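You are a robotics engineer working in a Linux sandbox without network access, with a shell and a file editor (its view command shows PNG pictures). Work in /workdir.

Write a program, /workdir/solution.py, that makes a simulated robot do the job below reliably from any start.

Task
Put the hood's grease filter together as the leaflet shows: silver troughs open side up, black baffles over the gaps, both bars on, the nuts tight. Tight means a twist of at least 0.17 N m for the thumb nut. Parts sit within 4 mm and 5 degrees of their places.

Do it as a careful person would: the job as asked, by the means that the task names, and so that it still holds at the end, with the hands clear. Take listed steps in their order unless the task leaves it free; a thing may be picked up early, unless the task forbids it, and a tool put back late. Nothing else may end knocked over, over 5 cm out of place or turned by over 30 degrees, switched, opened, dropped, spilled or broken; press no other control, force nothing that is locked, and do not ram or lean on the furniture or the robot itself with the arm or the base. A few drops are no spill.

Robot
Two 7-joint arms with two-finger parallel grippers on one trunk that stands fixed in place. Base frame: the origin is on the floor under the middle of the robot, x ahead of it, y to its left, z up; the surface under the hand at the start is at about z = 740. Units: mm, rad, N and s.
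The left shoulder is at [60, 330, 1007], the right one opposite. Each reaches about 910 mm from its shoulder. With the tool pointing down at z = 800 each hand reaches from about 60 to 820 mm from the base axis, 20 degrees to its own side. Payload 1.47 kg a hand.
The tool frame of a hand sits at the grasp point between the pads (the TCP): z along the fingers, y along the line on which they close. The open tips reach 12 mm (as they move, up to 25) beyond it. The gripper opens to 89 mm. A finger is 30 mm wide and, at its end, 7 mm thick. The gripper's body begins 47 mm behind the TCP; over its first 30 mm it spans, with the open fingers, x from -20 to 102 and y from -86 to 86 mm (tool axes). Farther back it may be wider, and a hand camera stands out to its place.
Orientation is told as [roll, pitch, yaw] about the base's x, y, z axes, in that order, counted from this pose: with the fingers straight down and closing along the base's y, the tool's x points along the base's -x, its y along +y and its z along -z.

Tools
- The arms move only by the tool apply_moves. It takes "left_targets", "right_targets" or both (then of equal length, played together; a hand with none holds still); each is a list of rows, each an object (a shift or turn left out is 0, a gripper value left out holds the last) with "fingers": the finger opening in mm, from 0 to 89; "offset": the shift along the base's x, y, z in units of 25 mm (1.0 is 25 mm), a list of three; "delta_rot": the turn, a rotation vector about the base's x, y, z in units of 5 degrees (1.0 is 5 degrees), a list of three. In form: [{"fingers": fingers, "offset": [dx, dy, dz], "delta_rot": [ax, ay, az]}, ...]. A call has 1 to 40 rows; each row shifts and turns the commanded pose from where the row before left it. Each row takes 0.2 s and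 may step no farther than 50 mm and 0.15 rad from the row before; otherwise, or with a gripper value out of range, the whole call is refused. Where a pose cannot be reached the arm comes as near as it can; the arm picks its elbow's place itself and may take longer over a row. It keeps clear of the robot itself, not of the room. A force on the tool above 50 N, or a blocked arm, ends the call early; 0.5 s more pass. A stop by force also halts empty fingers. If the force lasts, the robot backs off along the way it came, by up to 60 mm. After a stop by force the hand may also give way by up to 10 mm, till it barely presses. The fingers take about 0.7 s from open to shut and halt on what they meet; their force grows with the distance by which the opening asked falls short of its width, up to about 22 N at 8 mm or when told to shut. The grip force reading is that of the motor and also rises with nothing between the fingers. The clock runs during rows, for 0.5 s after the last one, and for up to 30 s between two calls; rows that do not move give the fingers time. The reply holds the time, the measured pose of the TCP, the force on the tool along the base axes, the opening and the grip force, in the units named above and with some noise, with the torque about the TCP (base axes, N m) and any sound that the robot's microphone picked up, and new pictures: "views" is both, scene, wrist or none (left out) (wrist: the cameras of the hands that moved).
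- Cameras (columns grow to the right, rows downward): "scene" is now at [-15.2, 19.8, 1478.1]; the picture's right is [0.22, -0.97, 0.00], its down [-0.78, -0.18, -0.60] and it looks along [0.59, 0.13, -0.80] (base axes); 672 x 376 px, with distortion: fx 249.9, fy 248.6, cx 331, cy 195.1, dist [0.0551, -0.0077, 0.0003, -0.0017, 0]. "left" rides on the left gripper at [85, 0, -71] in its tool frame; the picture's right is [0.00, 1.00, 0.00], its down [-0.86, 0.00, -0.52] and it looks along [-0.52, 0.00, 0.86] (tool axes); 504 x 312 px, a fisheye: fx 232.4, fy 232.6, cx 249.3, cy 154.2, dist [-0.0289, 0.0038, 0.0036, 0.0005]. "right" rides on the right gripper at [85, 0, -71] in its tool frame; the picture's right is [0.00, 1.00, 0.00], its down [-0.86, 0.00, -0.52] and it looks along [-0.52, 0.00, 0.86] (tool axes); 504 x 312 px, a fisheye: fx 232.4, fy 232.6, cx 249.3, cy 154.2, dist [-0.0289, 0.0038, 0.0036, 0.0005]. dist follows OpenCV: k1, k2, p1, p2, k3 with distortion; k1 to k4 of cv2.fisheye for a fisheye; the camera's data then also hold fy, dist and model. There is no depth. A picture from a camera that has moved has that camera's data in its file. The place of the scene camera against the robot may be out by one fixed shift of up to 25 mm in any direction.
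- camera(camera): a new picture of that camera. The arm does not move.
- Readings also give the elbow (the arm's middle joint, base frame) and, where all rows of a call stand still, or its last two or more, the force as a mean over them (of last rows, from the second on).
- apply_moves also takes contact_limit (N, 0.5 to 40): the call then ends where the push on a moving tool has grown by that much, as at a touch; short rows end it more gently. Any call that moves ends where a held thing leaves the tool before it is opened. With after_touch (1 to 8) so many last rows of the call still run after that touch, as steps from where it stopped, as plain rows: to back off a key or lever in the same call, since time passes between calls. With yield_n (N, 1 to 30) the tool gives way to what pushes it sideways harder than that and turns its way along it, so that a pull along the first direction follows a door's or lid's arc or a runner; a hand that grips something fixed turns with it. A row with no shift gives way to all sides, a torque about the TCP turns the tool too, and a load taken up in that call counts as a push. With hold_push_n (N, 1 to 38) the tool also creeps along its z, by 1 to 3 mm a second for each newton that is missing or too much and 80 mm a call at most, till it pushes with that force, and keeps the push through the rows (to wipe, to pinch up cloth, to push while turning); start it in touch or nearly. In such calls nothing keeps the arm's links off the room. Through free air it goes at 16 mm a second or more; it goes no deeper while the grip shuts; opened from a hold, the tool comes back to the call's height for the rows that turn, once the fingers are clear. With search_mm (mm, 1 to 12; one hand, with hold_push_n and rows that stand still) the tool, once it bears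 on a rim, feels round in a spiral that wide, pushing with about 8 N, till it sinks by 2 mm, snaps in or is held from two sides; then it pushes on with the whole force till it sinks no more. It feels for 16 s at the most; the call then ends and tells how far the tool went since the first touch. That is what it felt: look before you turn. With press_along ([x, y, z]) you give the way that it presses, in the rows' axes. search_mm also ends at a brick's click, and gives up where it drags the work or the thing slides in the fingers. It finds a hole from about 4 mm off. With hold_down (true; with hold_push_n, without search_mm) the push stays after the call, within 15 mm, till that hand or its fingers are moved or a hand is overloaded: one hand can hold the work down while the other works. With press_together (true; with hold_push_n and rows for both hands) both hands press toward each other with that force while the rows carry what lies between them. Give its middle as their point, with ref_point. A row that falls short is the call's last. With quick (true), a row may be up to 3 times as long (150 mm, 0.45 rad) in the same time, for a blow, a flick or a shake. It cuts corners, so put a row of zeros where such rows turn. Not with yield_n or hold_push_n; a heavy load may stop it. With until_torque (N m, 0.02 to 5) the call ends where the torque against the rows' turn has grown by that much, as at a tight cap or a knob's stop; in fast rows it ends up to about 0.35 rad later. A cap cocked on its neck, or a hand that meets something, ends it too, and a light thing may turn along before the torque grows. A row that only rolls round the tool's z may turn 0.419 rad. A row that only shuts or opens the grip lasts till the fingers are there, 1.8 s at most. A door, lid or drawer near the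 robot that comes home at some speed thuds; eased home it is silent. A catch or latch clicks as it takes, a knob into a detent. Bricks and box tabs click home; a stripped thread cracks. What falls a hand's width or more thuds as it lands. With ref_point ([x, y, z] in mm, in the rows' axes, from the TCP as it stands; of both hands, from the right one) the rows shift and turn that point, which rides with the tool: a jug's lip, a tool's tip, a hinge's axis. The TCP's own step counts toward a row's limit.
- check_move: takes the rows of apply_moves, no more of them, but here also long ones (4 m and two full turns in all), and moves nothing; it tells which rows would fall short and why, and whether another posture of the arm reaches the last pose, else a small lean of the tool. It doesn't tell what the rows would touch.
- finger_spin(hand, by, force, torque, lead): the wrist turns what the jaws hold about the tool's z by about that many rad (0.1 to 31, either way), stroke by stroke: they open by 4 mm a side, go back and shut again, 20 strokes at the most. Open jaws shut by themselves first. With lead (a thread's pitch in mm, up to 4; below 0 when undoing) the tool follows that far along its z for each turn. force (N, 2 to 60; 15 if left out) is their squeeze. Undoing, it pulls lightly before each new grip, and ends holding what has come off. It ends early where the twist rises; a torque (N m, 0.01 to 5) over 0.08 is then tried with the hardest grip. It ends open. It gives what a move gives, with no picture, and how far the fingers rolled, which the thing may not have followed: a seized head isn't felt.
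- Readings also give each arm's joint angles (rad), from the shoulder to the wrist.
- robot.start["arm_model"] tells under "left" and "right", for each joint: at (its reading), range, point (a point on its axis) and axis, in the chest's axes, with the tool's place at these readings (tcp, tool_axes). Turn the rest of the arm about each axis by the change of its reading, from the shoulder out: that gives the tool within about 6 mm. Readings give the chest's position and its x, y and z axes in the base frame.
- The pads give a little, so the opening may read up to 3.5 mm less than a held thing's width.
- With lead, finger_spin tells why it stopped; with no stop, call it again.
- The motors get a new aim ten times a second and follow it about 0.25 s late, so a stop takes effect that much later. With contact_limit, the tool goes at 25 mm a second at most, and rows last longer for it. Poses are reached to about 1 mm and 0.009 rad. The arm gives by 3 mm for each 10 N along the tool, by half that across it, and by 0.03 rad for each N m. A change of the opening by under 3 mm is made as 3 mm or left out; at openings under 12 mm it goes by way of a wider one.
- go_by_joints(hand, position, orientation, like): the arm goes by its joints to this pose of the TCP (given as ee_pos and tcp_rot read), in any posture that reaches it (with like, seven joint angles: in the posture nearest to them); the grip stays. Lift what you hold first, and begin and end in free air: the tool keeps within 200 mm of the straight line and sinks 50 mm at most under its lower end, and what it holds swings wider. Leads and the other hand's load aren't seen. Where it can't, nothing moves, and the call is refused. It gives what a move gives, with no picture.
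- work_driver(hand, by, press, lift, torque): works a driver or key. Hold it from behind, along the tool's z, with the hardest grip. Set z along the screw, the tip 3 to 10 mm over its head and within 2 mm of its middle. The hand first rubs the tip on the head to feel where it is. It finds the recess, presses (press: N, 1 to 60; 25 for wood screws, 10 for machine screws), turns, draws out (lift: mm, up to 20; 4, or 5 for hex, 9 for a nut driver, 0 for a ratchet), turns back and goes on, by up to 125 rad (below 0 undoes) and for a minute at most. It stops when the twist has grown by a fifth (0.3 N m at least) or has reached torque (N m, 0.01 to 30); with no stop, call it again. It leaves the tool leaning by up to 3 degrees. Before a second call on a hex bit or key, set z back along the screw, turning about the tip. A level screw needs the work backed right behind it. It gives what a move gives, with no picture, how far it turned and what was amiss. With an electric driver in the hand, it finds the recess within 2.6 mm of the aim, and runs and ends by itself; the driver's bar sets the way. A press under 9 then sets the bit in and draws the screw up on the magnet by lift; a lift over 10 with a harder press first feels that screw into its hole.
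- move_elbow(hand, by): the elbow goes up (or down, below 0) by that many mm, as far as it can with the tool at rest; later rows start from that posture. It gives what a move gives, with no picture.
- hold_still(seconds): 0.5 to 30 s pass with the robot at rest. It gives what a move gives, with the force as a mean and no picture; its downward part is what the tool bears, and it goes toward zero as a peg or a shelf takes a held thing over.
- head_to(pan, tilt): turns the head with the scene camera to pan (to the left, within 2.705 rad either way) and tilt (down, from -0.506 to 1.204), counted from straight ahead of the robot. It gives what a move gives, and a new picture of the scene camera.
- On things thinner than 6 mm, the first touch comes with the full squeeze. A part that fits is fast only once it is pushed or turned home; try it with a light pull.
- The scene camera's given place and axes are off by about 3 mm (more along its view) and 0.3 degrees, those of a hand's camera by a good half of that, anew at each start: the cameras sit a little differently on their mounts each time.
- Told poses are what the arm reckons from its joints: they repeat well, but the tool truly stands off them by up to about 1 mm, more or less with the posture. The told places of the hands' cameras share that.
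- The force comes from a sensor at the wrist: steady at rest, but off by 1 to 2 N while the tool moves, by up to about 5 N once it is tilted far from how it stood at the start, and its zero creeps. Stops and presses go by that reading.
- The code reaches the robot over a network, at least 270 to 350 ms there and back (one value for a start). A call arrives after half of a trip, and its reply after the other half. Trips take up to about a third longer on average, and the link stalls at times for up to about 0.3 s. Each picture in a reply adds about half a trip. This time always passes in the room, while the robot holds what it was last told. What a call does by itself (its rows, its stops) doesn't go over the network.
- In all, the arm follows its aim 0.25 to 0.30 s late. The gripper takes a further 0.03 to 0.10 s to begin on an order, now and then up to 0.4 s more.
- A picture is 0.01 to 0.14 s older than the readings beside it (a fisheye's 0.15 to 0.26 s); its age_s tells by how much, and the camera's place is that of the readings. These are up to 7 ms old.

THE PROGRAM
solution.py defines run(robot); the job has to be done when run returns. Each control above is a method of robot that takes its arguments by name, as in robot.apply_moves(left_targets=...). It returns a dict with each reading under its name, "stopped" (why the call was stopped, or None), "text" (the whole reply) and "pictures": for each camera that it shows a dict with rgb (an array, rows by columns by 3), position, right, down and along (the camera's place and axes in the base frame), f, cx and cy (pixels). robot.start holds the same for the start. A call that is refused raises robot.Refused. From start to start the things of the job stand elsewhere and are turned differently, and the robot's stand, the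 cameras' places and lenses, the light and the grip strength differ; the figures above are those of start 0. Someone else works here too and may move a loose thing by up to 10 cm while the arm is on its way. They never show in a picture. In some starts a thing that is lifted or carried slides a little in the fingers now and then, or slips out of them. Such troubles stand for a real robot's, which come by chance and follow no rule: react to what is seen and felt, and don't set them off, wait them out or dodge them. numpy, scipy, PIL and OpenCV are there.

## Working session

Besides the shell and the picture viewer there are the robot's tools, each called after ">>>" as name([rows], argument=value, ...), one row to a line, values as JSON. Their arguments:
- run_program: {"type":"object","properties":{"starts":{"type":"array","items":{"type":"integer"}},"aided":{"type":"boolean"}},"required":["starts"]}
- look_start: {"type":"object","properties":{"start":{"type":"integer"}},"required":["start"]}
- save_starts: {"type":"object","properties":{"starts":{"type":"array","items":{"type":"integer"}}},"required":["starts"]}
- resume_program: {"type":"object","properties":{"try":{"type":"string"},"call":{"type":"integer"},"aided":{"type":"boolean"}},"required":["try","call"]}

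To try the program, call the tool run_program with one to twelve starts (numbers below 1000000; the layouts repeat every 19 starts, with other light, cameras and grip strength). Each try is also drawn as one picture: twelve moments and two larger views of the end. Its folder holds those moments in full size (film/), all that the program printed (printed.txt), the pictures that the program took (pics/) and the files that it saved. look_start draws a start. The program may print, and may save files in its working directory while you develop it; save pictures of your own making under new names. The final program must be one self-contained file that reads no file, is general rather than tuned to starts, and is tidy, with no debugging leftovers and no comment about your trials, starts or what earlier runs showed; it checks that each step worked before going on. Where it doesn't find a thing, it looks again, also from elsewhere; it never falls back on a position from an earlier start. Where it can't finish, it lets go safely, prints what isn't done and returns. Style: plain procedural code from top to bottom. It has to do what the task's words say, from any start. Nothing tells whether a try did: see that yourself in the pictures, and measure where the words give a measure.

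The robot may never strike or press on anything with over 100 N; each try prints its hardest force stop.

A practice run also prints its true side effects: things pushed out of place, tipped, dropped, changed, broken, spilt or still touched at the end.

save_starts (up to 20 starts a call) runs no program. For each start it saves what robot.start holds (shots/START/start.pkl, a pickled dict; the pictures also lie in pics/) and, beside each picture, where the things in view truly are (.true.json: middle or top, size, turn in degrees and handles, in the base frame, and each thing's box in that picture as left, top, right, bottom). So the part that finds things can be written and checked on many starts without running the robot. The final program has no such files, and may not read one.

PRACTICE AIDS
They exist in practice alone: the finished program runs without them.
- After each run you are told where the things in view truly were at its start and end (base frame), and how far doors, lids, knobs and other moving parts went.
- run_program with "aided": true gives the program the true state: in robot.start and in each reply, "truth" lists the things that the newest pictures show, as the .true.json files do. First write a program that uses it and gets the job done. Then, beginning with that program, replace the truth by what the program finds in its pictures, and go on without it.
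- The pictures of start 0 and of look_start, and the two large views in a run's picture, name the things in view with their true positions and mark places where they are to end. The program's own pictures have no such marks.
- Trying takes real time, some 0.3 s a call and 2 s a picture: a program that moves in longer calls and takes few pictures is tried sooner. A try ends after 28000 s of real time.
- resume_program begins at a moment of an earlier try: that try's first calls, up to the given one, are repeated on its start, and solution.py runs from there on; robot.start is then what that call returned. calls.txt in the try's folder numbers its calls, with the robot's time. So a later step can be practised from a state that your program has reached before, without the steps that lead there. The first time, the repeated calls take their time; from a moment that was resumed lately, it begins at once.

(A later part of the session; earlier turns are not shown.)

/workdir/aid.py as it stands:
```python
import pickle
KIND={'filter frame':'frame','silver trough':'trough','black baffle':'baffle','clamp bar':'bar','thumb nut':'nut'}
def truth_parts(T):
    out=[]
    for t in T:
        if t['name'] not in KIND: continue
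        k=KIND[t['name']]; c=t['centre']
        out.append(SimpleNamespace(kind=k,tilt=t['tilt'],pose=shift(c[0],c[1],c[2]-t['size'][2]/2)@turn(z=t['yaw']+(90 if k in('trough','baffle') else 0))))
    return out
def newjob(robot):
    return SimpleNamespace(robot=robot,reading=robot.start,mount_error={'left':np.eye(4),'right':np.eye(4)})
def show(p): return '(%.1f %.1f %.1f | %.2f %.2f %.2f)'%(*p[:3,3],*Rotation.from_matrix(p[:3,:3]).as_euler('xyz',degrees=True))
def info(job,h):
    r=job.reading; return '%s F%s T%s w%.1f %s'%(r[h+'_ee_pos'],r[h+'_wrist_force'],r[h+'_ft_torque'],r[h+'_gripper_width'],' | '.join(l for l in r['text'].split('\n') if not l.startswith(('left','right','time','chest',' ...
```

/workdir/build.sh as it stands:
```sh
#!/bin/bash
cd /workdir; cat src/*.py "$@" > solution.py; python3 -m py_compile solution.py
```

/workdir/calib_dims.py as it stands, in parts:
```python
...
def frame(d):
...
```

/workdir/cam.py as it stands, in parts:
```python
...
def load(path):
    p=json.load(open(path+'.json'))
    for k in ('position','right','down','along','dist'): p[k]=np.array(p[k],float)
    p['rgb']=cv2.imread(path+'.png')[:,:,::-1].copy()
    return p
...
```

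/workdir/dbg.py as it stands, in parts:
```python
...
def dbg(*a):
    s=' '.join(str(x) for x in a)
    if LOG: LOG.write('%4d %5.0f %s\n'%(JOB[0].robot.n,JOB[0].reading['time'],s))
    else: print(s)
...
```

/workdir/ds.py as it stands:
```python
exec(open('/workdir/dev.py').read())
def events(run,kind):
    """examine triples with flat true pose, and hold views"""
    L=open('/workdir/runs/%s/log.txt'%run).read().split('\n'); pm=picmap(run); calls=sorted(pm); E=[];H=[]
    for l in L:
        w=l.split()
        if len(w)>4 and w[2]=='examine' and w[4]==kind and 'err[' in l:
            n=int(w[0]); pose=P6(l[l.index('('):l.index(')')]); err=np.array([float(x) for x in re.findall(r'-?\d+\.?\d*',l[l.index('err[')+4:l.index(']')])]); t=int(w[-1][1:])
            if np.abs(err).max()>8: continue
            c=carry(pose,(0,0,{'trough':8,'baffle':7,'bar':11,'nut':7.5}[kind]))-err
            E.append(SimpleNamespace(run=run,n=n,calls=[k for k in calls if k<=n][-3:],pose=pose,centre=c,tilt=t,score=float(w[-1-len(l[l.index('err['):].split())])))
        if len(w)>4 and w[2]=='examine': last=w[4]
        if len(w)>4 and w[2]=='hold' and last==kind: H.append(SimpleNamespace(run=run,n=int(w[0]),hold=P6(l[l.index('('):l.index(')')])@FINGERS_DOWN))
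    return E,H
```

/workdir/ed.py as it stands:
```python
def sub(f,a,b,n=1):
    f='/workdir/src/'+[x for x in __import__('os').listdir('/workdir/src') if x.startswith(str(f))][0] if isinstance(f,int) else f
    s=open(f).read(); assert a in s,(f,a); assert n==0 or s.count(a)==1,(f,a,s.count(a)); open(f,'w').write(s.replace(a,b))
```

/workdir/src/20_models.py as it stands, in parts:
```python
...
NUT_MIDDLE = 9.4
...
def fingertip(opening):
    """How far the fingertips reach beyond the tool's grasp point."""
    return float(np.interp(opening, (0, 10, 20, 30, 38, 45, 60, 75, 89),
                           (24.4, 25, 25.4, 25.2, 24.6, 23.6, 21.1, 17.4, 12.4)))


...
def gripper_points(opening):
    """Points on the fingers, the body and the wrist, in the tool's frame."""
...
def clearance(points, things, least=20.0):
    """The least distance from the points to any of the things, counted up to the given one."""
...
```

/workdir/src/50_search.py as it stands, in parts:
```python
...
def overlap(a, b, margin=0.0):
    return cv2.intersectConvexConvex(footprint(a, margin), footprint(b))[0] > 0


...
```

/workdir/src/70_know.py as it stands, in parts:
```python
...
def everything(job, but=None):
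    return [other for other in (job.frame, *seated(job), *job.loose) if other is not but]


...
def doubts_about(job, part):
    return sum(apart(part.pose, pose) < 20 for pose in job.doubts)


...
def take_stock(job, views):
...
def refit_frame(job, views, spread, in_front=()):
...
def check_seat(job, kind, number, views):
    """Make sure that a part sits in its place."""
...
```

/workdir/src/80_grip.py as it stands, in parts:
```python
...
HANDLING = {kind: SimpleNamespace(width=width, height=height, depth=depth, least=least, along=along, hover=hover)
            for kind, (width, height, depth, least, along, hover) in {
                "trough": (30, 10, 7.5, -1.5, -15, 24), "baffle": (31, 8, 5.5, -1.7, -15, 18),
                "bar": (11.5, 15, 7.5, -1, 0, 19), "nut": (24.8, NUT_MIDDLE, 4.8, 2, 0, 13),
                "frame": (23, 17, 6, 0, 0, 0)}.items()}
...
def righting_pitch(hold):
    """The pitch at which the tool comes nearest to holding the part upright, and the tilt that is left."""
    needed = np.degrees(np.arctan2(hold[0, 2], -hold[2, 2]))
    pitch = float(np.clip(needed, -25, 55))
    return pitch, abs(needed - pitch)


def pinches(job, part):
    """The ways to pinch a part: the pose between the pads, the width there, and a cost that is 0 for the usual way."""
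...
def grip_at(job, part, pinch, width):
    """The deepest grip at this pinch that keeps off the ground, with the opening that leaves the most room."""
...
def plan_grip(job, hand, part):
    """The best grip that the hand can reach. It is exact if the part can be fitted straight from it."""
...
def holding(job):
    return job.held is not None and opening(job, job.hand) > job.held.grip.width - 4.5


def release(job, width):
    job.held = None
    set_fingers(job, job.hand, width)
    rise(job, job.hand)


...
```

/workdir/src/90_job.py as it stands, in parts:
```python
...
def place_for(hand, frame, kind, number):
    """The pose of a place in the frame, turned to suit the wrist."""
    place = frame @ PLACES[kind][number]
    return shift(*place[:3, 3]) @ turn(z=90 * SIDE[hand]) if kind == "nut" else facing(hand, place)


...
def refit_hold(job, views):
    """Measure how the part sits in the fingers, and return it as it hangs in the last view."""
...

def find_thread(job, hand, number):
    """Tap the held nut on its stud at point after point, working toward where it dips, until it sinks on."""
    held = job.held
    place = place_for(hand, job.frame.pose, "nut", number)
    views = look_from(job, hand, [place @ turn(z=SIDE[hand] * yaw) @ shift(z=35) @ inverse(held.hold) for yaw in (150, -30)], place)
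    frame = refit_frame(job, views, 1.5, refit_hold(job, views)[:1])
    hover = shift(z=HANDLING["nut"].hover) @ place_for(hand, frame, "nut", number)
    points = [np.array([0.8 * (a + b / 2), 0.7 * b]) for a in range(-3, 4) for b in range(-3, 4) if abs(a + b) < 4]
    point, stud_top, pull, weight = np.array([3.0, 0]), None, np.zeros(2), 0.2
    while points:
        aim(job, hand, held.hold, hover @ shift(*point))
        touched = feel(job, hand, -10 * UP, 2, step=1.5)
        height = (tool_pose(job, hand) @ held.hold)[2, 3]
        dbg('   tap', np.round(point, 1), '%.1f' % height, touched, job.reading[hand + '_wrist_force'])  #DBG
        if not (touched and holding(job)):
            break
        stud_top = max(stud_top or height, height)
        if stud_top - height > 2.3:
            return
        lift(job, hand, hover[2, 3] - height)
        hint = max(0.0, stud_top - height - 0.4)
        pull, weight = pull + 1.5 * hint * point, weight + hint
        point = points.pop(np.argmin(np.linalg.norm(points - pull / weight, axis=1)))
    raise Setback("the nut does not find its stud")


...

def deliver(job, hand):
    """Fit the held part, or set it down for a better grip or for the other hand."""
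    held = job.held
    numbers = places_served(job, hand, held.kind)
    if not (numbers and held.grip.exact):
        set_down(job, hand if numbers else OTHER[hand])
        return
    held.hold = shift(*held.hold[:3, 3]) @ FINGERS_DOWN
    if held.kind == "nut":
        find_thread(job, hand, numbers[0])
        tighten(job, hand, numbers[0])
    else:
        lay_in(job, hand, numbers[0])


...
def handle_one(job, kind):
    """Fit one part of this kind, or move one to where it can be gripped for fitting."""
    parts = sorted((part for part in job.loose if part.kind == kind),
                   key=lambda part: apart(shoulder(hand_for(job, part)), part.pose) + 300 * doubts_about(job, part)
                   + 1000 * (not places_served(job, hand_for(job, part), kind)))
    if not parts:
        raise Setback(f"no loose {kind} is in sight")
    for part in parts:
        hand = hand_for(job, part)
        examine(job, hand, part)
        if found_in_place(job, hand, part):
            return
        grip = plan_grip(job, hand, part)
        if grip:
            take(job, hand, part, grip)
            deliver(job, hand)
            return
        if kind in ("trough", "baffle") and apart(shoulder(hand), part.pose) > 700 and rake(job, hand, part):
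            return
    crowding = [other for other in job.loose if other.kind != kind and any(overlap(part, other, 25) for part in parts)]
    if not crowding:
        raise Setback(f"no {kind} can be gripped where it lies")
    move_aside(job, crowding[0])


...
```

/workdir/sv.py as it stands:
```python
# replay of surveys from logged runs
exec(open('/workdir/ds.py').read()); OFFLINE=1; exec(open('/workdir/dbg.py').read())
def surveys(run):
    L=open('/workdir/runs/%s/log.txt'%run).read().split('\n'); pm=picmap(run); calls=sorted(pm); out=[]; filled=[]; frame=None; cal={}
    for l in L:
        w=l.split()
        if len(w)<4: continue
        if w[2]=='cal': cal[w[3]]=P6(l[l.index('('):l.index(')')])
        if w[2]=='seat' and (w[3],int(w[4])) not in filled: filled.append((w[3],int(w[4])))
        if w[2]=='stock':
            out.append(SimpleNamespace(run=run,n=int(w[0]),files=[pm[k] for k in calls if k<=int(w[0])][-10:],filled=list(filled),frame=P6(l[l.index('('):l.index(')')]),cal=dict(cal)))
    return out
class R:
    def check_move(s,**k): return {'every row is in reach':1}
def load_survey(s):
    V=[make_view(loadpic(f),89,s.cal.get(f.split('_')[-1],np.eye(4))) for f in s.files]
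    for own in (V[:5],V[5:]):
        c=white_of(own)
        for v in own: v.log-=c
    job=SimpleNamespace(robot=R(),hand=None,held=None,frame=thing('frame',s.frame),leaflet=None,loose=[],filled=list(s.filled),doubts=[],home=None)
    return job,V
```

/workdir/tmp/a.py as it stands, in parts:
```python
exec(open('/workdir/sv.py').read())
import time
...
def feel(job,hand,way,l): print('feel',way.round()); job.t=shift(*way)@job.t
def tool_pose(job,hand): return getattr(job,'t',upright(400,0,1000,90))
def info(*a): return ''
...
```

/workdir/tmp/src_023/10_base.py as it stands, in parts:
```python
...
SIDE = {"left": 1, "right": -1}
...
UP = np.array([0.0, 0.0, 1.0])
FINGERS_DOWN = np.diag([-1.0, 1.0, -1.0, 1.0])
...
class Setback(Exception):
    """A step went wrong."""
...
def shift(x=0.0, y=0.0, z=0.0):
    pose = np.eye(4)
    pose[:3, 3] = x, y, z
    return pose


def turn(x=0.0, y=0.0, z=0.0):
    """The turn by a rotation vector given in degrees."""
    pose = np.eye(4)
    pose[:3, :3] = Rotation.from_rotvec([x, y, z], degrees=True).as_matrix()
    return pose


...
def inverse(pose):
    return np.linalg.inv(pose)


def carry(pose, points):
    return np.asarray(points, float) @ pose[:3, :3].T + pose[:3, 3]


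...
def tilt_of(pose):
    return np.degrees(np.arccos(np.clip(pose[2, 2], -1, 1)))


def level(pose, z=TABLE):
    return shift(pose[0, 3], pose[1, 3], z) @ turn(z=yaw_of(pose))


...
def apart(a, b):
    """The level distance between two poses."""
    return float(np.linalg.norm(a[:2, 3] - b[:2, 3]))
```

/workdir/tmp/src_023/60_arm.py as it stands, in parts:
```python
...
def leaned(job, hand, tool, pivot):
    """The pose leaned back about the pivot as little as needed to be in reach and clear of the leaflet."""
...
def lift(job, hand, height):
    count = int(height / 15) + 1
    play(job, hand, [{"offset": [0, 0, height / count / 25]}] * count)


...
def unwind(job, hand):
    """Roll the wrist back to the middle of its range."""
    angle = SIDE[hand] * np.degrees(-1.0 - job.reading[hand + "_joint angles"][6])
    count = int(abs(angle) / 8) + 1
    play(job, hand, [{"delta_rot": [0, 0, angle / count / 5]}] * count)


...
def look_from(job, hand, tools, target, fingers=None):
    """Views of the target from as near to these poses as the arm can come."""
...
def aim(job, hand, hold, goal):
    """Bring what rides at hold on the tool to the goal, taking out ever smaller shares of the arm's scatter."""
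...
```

View /workdir/runs/024_start3/film.png

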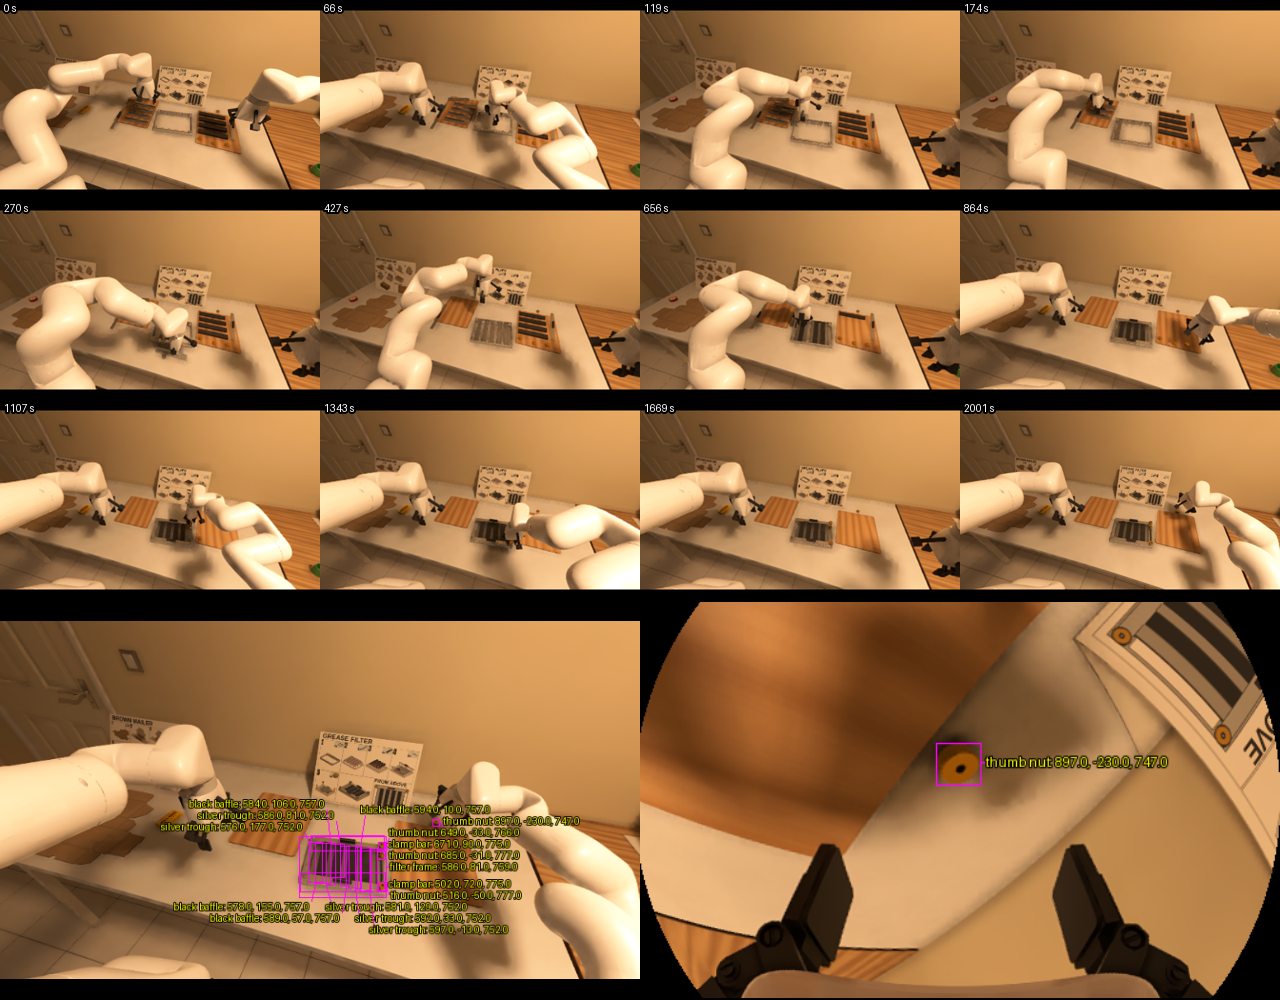

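```bash
cd /workdir && cat > t10.py <<'EOF'
exec(open('/workdir/sv.py').read())
import pickle
def case(run,k,n):
    s=surveys(run)[k]; job,V=load_survey(s); take_stock(job,V)
    l=[l for l in open('/workdir/runs/%s/log.txt'%run) if l.split()[0]==str(n) and ' examine ' in l][0]
    pose=P6(l[l.index('('):l.index(')')]); hand=l.split()[3]
    part=min(job.loose,key=lambda p:apart(p.pose,pose)); part.pose=pose
    part.flat=tilt_of(pose)<12
    if part.flat: part.pose=level(pose)
    job.robot=None
    return job,hand,part
C=[case('024_start3',-1,654),case('024_start3',-1,648),case('024_start14',-1,821)]
pickle.dump(C,open('tmp/cases.pkl','wb'))
EOF
python3 t10.py; cat > t11.py <<'EOF'
exec(open('/workdir/sv.py').read())
import pickle,collections
in_reach=lambda *a:True
for job,hand,part in pickle.load(open('tmp/cases.pkl','rb')):
    print('case',show(part.pose),'leaflet',show(job.leaflet.pose),[(show(b.pose),b.boxes[0,1].round()) for b in job.boards], 'to boards',clearance(carry(part.pose,[(0,0,5)]),job.boards,50))
    c=collections.Counter()
    for pinch,width,cost in pinches(job,part):
        tool,lean=leaned(job,hand,pinch@shift(z=-20),pinch[:3,3])
        if tool is None: c['nolean']+=1; continue
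        g=grip_at(job,part,tool@shift(z=20),width)
        c[(lean,bool(g))]+=1
    print(sorted(c.items(),key=str)[:40])
    g=plan_grip(job,hand,part)
    if g: print('grip',show(g.tool@FINGERS_DOWN),g.wide,g.room,g.shallow,g.cost)
EOF
python3 t11.py
```

```text
stock frame (585.4 81.9 740.0 | -0.00 0.00 96.64) 0.87 ['0.87', '0.77', '0.71'] leaflet [900. 108.] 0.90 3
    trough 
    baffle 
    bar 
    nut (888,-228,744|0.90) (648,-38,753|0.90)
stock frame (585.4 81.9 740.0 | -0.00 0.00 96.64) 0.87 ['0.87', '0.77', '0.71'] leaflet [900. 108.] 0.90 3
    trough 
    baffle 
    bar 
    nut (888,-228,744|0.90) (648,-38,753|0.90)
stock frame (611.9 41.1 740.0 | -0.00 -0.00 92.01) 0.92 ['0.92', '0.80', '0.72'] leaflet [855.  52.] 0.93 3
    trough 
    baffle 
    bar 
    nut (828,158,744|0.90)
case (897.0 -229.8 740.0 | 0.00 0.00 -0.01) leaflet (900.0 108.0 740.0 | 0.00 30.00 0.00) [('(730.0 395.0 740.0 | 0.00 0.00 0.00)', array([160., 135.,   8.])), ('(711.0 -212.0 740.0 | 0.00 0.00 90.00)', array([136., 161.,   8.])), ('(651.0 -605.0 740.0 | 0.00 0.00 90.00)', array([ 75., 347.,   8.]))] to boards 25.000030517578125
[((np.float64(30.0), False), 12), ((np.float64(31.5), False), 28), ((np.float64(33.0), False), 48), ((np.float64(34.5), False), 24), ((np.float64(36.0), False), 8)]
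case (648.4 -28.2 772.2 | -167.89 35.57 119.46) leaflet (900.0 108.0 740.0 | 0.00 30.00 0.00) [('(730.0 395.0 740.0 | 0.00 0.00 0.00)', array([160., 135.,   8.])), ('(711.0 -212.0 740.0 | 0.00 0.00 90.00)', array([136., 161.,   8.])), ('(651.0 -605.0 740.0 | 0.00 0.00 90.00)', array([ 75., 347.,   8.]))] to boards 49.16048355925597
[((np.float64(0.0), False), 75), ((np.float64(1.5), False), 2), ((np.float64(16.5), False), 3), ((np.float64(18.0), False), 2), ((np.float64(3.0), False), 3), ((np.float64(7.5), False), 2), ((np.float64(9.0), False), 3)]
case (839.2 163.1 755.4 | 179.67 -1.09 -180.00) leaflet (855.0 52.5 740.0 | 0.00 30.00 0.00) [('(680.0 -264.0 740.0 | 0.00 0.00 0.00)', array([160., 134.,   8.])), ('(661.5 341.8 740.0 | 0.00 0.00 88.03)', array([136., 161.,   8.])), ('(627.0 -629.0 740.0 | 0.00 0.00 90.00)', array([ 51., 371.,   8.]))] to boards 42.91817179296419
[('nolean', 34), ((np.float64(0.0), False), 22), ((np.float64(1.5), False), 1), ((np.float64(10.5), False), 1), ((np.float64(12.0), False), 2), ((np.float64(13.5), False), 2), ((np.float64(15.0), False), 15), ((np.float64(16.5), False), 17), ((np.float64(18.0), False), 7), ((np.float64(19.5), False), 12), ((np.float64(21.0), False), 12), ((np.float64(22.5), False), 14), ((np.float64(24.0), False), 6), ((np.float64(25.5), False), 5), ((np.float64(27.0), False), 6), ((np.float64(28.5), False), 7), ((np.float64(3.0), False), 3), ((np.float64(30.0), False), 13), ((np.float64(31.5), False), 9), ((np.float64(33.0), False), 5), ((np.float64(34.5), False), 6), ((np.float64(36.0), False), 4), ((np.float64(37.5), False), 4), ((np.float64(39.0), False), 7), ((np.float64(4.5), False), 2), ((np.float64(40.5), False), 7), ((np.float64(42.0), False), 3), ((np.float64(43.5), False), 5), ((np.float64(45.0), False), 1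), ((np.float64(46.5), False), 4), ((np.float64(48.0), False), 7), ((np.float64(49.5), False), 8), ((np.float64(51.0), False), 4), ((np.float64(52.5), False), 6), ((np.float64(54.0), False), 3), ((np.float64(55.5), False), 4), ((np.float64(6.0), False), 2)]
```

```bash
cd /workdir && cp -r src tmp/src_024 && python3 - <<'EOF'
from ed import sub
sub(80,'''    for pinch, width, cost in pinches(job, part):
        tool, lean = leaned(job, hand, pinch @ shift(z=-20), pinch[:3, 3])
''','''    for pinch, width, cost in pinches(job, part):
        pivot = carry(part.pose, (0, 0, NUT_MIDDLE)) if part.kind == "nut" else pinch[:3, 3]
        tool, lean = leaned(job, hand, pinch @ shift(z=-20), pivot)
''')
sub(80,'"nut": (24.8, NUT_MIDDLE, 4.8, 2, 0, 13)','"nut": (24.8, NUT_MIDDLE, 4.8, -1, 0, 13)')
EOF
cat >> t11.py <<'EOF'
    if g:
        hold=inverse(g.tool)@part.pose; print('   hold',show(hold@FINGERS_DOWN),righting_pitch(hold),'middle',carry(hold,(0,0,NUT_MIDDLE)).round(1))
EOF
sed -i 's/^    print(sorted(c.items.*$/    print(sum(v for k,v in c.items() if k[1]==True))/' t11.py; python3 t11.py | cut -c1-200
python3 - <<'EOF'
import json,glob
for n in range(19):
    T={}
    for f in glob.glob('/workdir/shots/%d/pics/*.true.json'%n):
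        d=json.load(open(f)); d=d if isinstance(d,list) else d.get('things',d)
        for t in d:
            if 'nut' in t['name']: T[tuple(t['centre'])]=t['tilt']
    print(n,[(int(c[0]),int(c[1]),int(c[2]),t) for c,t in T.items()])
EOF
```

```text
case (897.0 -229.8 740.0 | 0.00 0.00 -0.01) leaflet (900.0 108.0 740.0 | 0.00 30.00 0.00) [('(730.0 395.0 740.0 | 0.00 0.00 0.00)', array([160., 135.,   8.])), ('(711.0 -212.0 740.0 | 0.00 0.00 90.00)
0
grip (891.3 -231.4 772.0 | -4.67 34.22 178.56) 37.8 5 2.234837732002443 2.2098172032908563
   hold (-13.3 0.6 29.7 | 4.68 34.22 -178.55) (34.30995843224085, np.float64(0.0)) middle [-8.  -0.  21.9]
case (648.4 -28.2 772.2 | -167.89 35.57 119.46) leaflet (900.0 108.0 740.0 | 0.00 30.00 0.00) [('(730.0 395.0 740.0 | 0.00 0.00 0.00)', array([160., 135.,   8.])), ('(711.0 -212.0 740.0 | 0.00 0.00 90
0
case (839.2 163.1 755.4 | 179.67 -1.09 -180.00) leaflet (855.0 52.5 740.0 | 0.00 30.00 0.00) [('(680.0 -264.0 740.0 | 0.00 0.00 0.00)', array([160., 134.,   8.])), ('(661.5 341.8 740.0 | 0.00 0.00 88.
7
grip (826.2 163.2 770.1 | 0.00 45.00 180.00) 37.8 5 5.671418478131161 25.68320923906558
   hold (-1.2 0.1 19.6 | -179.67 -46.09 -0.00) (-25.0, np.float64(108.91)) middle [-8.  -0.  26.1]
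0 [(559, -99, 755, 0), (505, -157, 751, 44), (543, -236, 755, 0), (509, -322, 749, 15)]
1 [(678, -370, 755, 0), (494, -261, 755, 0), (446, -259, 752, 90), (478, -354, 755, 0)]
2 [(546, -171, 755, 0), (507, -165, 755, 0), (507, -228, 755, 0), (539, -276, 755, 0)]
3 [(586, -103, 755, 0), (897, -230, 747, 0), (573, -190, 755, 0), (587, -268, 755, 0)]
4 [(459, -180, 755, 0), (475, -223, 755, 0), (494, -283, 755, 0), (453, -372, 751, 45)]
5 [(447, -74, 752, 90), (462, -142, 755, 0), (490, -198, 755, 0), (509, -96, 755, 0)]
6 [(460, -143, 755, 0), (460, -199, 755, 0), (445, -270, 752, 90), (456, -323, 751, 46)]
7 [(476, -137, 755, 0), (461, -320, 749, 14), (746, -374, 755, 0), (505, -320, 755, 0)]
8 [(459, -120, 747, 0), (473, -230, 755, 0), (463, -293, 751, 45), (509, -156, 755, 0)]
9 [(485, -234, 755, 0), (444, -288, 752, 90), (517, -307, 755, 0), (493, -410, 755, 0)]
10 [(501, -142, 755, 0), (459, -208, 752, 51), (458, -134, 751, 42), (466, -300, 755, 0)]
11 [(467, -283, 755, 0), (792, -344, 751, 41), (792, -243, 751, 47), (471, -179, 755, 0)]
12 [(476, -132, 755, 0), (522, -165, 755, 0), (505, -265, 755, 0), (490, -210, 755, 0)]
13 [(500, -295, 755, 0), (787, -205, 750, 36), (453, -128, 751, 45), (460, -201, 755, 0)]
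14 [(512, -170, 751, 44), (500, -229, 752, 90), (535, -276, 755, 0), (511, -336, 749, 15)]
15 [(507, -196, 755, 0), (517, -305, 755, 0), (505, -265, 755, 0), (461, -264, 749, 15)]
16 [(487, -150, 755, 0), (461, -197, 755, 0), (486, -260, 755, 0), (467, -326, 755, 0)]
17 [(539, -32, 755, 0), (537, -93, 755, 0), (509, -173, 755, 0), (517, -220, 755, 0)]
18 [(448, -144, 752, 90), (467, -266, 755, 0), (493, -315, 755, 0), (446, -188, 752, 90)]
```

```bash
cd /workdir && cat > t12.py <<'EOF'
exec(open('/workdir/sv.py').read())
import pickle,collections
job,hand,part=pickle.load(open('tmp/cases.pkl','rb'))[1]
loc=inverse(job.frame.pose)@part.pose
print('middle',carry(loc,(0,0,NUT_MIDDLE)).round(1),'axis',loc[:3,2].round(2), job.filled)
around=everything(job)
for pinch,width,cost in pinches(job,part):
    if cost>0.55: continue
    pivot=carry(part.pose,(0,0,NUT_MIDDLE))
    tool,lean=leaned(job,hand,pinch@shift(z=-20),pivot); p=tool@shift(z=20)
    out=[]
    for depth in (2,0.6,-0.8,-2):
        t=p@shift(z=depth-fingertip(width)); pts=carry(t,gripper_points(width+6))
        cs=[clearance(pts,[o]) for o in around]; k=int(np.argmin(cs)); out.append('%.1f %s'%(cs[k],around[k].kind))
    print(show(p@FINGERS_DOWN),out)
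EOF
python3 t12.py; grep -h -B3 "left the tool\|slipped" runs/02[234]_*/log.txt | grep -E " shut | grip | hold" | awk '{print $NF}' | sort | uniq -c | sort -rn | head -20
```

```text
middle [-122.3  -50.1   24.7] axis [-0.61 -0.03 -0.8 ] [('trough', 4), ('trough', 3), ('trough', 2), ('trough', 1), ('trough', 0), ('baffle', 0), ('baffle', 1), ('baffle', 3), ('baffle', 2), ('bar', 0), ('bar', 1), ('nut', 3), ('nut', 2)]
(650.6 -41.7 765.4 | -0.00 -5.00 -80.79) ['0.0 frame', '0.0 frame', '0.0 nut', '0.0 nut']
(650.0 -37.8 765.1 | -0.00 -5.00 -80.79) ['0.0 frame', '0.0 frame', '0.0 nut', '0.0 nut']
(649.3 -33.8 764.7 | -0.00 -5.00 -80.79) ['0.0 frame', '0.0 frame', '0.0 nut', '0.0 nut']
(648.7 -29.9 764.4 | -0.00 -5.00 -80.79) ['0.0 frame', '0.0 frame', '0.0 nut', '0.0 nut']
(648.0 -26.0 764.0 | -0.00 -5.00 -80.79) ['0.0 frame', '0.0 frame', '0.0 nut', '0.0 nut']
(650.6 -41.7 764.0 | 0.00 5.00 -80.79) ['0.0 frame', '0.0 frame', '0.0 nut', '0.0 nut']
(650.0 -37.8 764.4 | 0.00 5.00 -80.79) ['0.0 frame', '0.0 frame', '0.0 nut', '0.0 nut']
(649.3 -33.8 764.7 | 0.00 5.00 -80.79) ['0.0 frame', '0.0 frame', '0.0 nut', '0.0 nut']
(648.7 -29.9 765.1 | 0.00 5.00 -80.79) ['0.0 frame', '0.0 frame', '0.0 nut', '0.0 nut']
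(648.0 -26.0 765.4 | 0.00 5.00 -80.79) ['0.0 frame', '0.0 frame', '0.0 nut', '0.0 nut']
(648.0 -26.0 765.4 | 0.00 -5.00 99.21) ['0.0 frame', '0.0 frame', '0.0 nut', '0.0 nut']
(648.7 -29.9 765.1 | 0.00 -5.00 99.21) ['0.0 frame', '0.0 frame', '0.0 nut', '0.0 nut']
(649.3 -33.8 764.7 | 0.00 -5.00 99.21) ['0.0 frame', '0.0 frame', '0.0 nut', '0.0 nut']
(650.0 -37.8 764.4 | 0.00 -5.00 99.21) ['0.0 frame', '0.0 frame', '0.0 nut', '0.0 nut']
(650.6 -41.7 764.0 | 0.00 -5.00 99.21) ['0.0 frame', '0.0 frame', '0.0 nut', '0.0 nut']
(648.0 -26.0 764.0 | 0.00 5.00 99.21) ['0.0 frame', '0.0 frame', '0.0 nut', '0.0 nut']
(648.7 -29.9 764.4 | 0.00 5.00 99.21) ['0.0 frame', '0.0 frame', '0.0 nut', '0.0 nut']
(649.3 -33.8 764.7 | 0.00 5.00 99.21) ['0.0 frame', '0.0 frame', '0.0 nut', '0.0 nut']
(650.0 -37.8 765.1 | 0.00 5.00 99.21) ['0.0 frame', '0.0 frame', '0.0 nut', '0.0 nut']
(650.6 -41.7 765.4 | 0.00 5.00 99.21) ['0.0 frame', '0.0 frame', '0.0 nut', '0.0 nut']
      3 w29.9
      2 w31.5
      2 w30.0
      2 w24.8
      2 0.2
      1 w32.0
      1 w30.9
      1 w30.1
      1 1.7
      1 1.0
      1 0.8
      1 0.6
      1 0.4
      1 0.1
```

```bash
cd /workdir && grep -E "^ 5[0-4][0-9] " runs/024_start0/log.txt | grep -v " aim " | cut -c1-250 | sed -n '5,40p'; grep -h "spin" runs/02[234]_*/log.txt | grep -o "stopped:.*" | sort | uniq -c
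```

```text
 510   995    spin [668.9, 217.5, 800.8] F[0.0, 0.0, 0.6] T[0.0, 0.02, 0.0] w37.7 fingers rolled: 15.533 | strokes: 6
 511  1057    spin [670.6, 219.2, 800.8] F[0.1, 0.1, 0.4] T[-0.01, 0.03, -0.01] w37.2 fingers rolled: 7.33 | strokes: 7
 512  1080    spin [670.6, 219.2, 800.9] F[-0.4, 0.3, 0.5] T[-0.02, 0.07, -0.03] w24.7 fingers rolled: 0.035 | strokes: 5 | stopped: the arm has no room for the strokes
 513  1105    spin [670.5, 219.2, 801.0] F[0.6, 0.2, 0.3] T[-0.05, 0.05, 0.07] w24.7 fingers rolled: 0.035 | strokes: 5 | stopped: the arm has no room for the strokes
 515  1110 SETBACK the nut does not get tight | [670.4, 219.4, 801.2] F[1.1, -0.1, 0.7] T[0.03, 0.02, -0.02] w24.4 
 515  1110    truth [('nut', [670.0, 214.0, 814.0], 15.0, 0)]
 539  1150 stock frame (593.2 89.7 740.0 | -0.00 -0.00 93.43) 0.90 ['0.90', '0.77', '0.68'] leaflet [850. 102.] 0.97 3
 539  1150     trough 
 539  1150     baffle 
 539  1150     bar 
 539  1150     nut (672,220,762|0.90) (506,-158,744|0.88) (560,-100,744|0.84) (542,-242,744|0.81)
 545  1173 examine right nut (509.8 -156.8 746.2 | -1.10 43.11 -179.96) 0.90 err[-0.4  0.   0.7] t44
 546  1173    grip w25/38 room 5.0 shallow 0.0 exact 0 cost -5.8
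 548  1180    near (494.7 -157.3 771.6 | 0.00 25.00 -178.35) seen 0.79 0.4
      2 stopped: the arm has no room for the strokes
      2 stopped: the grip shut on nothing
      8 stopped: the jaws are shut, and hold nothing
     80 stopped: the twist at the wrist rose to the torque asked for
```

```bash
cd /workdir && python3 - <<'EOF'
from ed import sub
s=open('src/90_job.py').read()
a=s.index('def find_thread'); b=s.index('def deliver')
s=s[:a]+'''def likeliest_point(taps):
    """Where the nut most likely drops onto its stud: it dips the deeper, the nearer to that point it is tapped."""
    grid = np.dstack(np.mgrid[-5:5.1:0.2, -5:5.1:0.2])
    belief = (1 + ((grid / (2, 1.4)) ** 2).sum(2)) ** -3
    stud_top = max(height for _, height in taps)
    for point, height in taps:
        dip = 3 * np.exp(-((grid - point) ** 2).sum(2) / 0.8)
        spread = 0.3 + 0.25 * dip
        belief *= np.exp(-((stud_top - height - dip) / spread) ** 2 / 2) / spread + 0.05
    return grid.reshape(-1, 2)[cv2.GaussianBlur(belief, (0, 0), 2).argmax()]


def find_thread(job, hand, number):
    """Tap the held nut on its stud, first well off the middle and then where the hole is likeliest, until it sinks on freely."""
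    held = job.held
    place = place_for(hand, job.frame.pose, "nut", number)
    views = look_from(job, hand, [place @ turn(z=SIDE[hand] * yaw) @ shift(z=35) @ inverse(held.hold) for yaw in (150, -30)], place)
    frame = refit_frame(job, views, 1.5, refit_hold(job, views)[:1])
    hover = shift(z=HANDLING["nut"].hover) @ place_for(hand, frame, "nut", number)
    taps, wedged = [], 0
    for _ in range(36):
        point = likeliest_point(taps) if taps else np.array([0, 3.0])
        aim(job, hand, held.hold, hover @ shift(*point))
        at_rest = job.reading[hand + "_wrist_force"][2]
        touched = feel(job, hand, -10 * UP, 2, step=1.5)
        height = (tool_pose(job, hand) @ held.hold)[2, 3]
        dbg('   tap', np.round(point, 1), '%.1f' % height, touched, job.reading[hand + '_wrist_force'], at_rest)  #DBG
        if not (touched and holding(job)):
            break
        stuck = job.reading[hand + "_wrist_force"][2] < at_rest - 1.8
        if any(earlier > height + 2.5 for _, earlier in taps) and (not stuck or wedged >= 4):
            return
        lift(job, hand, hover[2, 3] - height)
        taps.append((point, height + 1.4 * stuck))
        wedged += stuck
    raise Setback("the nut does not find its stud")


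def tighten(job, hand, number):
    """Spin the nut that is between the fingers down its stud until it is tight."""
    job.held, reason = None, ""
    for torque in (0.25, 0.25, 0.25, 0.23, 0.21):
        job.reading = job.robot.finger_spin(hand=hand, by=31, force=15, torque=torque, lead=1.0)
        dbg('   spin', info(job, hand))  #DBG
        reason = job.reading["stopped"] or ""
        if reason:
            break
    release(job, 38)
    unwind(job, hand)
    if "torque asked for" not in reason:
        raise Setback("the nut does not get tight")
    job.filled.append(("nut", number))
    place = place_for(hand, job.frame.pose, "nut", number)
    views = look_from(job, hand, [place @ turn(z=SIDE[hand] * yaw) @ shift(z=75) @ FINGERS_DOWN for yaw in (90, -30)], place, 89)
    refit_frame(job, views, 3)
    check_seat(job, "nut", number, views)


'''+s[b:]
open('src/90_job.py','w').write(s)
sub(90,'''+ 300 * doubts_about(job, part)
                   + 1000''','''+ 300 * doubts_about(job, part)
                   - 400 * overlap(part, job.frame) + 1000''')
EOF
cat > t13.py <<'EOF'
exec(open('/workdir/dev.py').read())
rng=np.random.default_rng(1); N=[];J=[]
for trial in range(300):
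    hole=np.array([0.4,0])+rng.normal(size=2)*(0.8,0.5)*(2.2 if trial%6==0 else 1)
    taps=[];wedged=0
    for k in range(36):
        p=likeliest_point(taps) if taps else np.array([0,3.0])
        r=np.linalg.norm(p+rng.normal(size=2)*0.25-hole); stuck=False
        if r<0.55: d=3.05
        elif r<0.9 and rng.random()<0.3: d=2.95; stuck=True
        else: d=np.interp(r,(0.55,0.9,1.4),(1.7,0.7,0))
        h=778-d+rng.normal()*0.15
        if any(e>h+2.5 for _,e in taps) and (not stuck or wedged>=4): break
        taps.append((p,h+1.4*stuck)); wedged+=stuck
    N.append(k+1); J.append(stuck)
print(np.percentile(N,[10,50,75,90,97,100]),np.mean(N),sum(J))
EOF
python3 t13.py
```

```text
[ 2.    4.    6.   10.   16.09 36.  ] 5.45 0
```

```bash
cd /workdir && python3 - <<'EOF'
from ed import sub
sub(90,'''    stud_top = max(height for _, height in taps)
    for point, height in taps:
        dip = 3 * np.exp(-((grid - point) ** 2).sum(2) / 0.8)
        spread = 0.3 + 0.25 * dip
        belief *= np.exp(-((stud_top - height - dip) / spread) ** 2 / 2) / spread + 0.05
''','''    stud_top = max(tap.height for tap in taps)
    for tap in taps:
        felt = 1.6 if tap.wedged else stud_top - tap.height
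        dip = 3 * np.exp(-((grid - tap.point) ** 2).sum(2) / 0.8)
        spread = 0.3 + 0.25 * dip
        belief *= np.exp(-((felt - dip) / spread) ** 2 / 2) / spread + 0.05
''')
sub(90,'''    taps, wedged = [], 0
''','''    taps = []
''')
sub(90,'''        stuck = job.reading[hand + "_wrist_force"][2] < at_rest - 1.8
        if any(earlier > height + 2.5 for _, earlier in taps) and (not stuck or wedged >= 4):
            return
        lift(job, hand, hover[2, 3] - height)
        taps.append((point, height + 1.4 * stuck))
        wedged += stuck
''','''        wedged = job.reading[hand + "_wrist_force"][2] < at_rest - 1.8
        if any(tap.height > height + 2.3 for tap in taps) and (not wedged or sum(tap.wedged for tap in taps) >= 4):
            return
        lift(job, hand, hover[2, 3] - height)
        taps.append(SimpleNamespace(point=point, height=height, wedged=wedged))
''')
EOF
cat > final.sh <<'EOF'
#!/bin/bash
# the finished program: no debugging lines, no aids
cd /workdir; cat src/*.py | grep -v '#DBG' > solution.py; python3 -m py_compile solution.py && ! grep -n -i "dbg\|truth\|open(" solution.py
EOF
chmod +x final.sh; ./final.sh; wc solution.py; awk '{ if (length($0)>125) c++ } END {print c}' solution.py; python3 -m pyflakes solution.py 2>&1 | head
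```

```text
 1457  9123 69591 solution.py
9
python3.13: No module named pyflakes
```

```bash
cd /workdir && ./build.sh aid.py dbg.py
```

```text
(no output)
```

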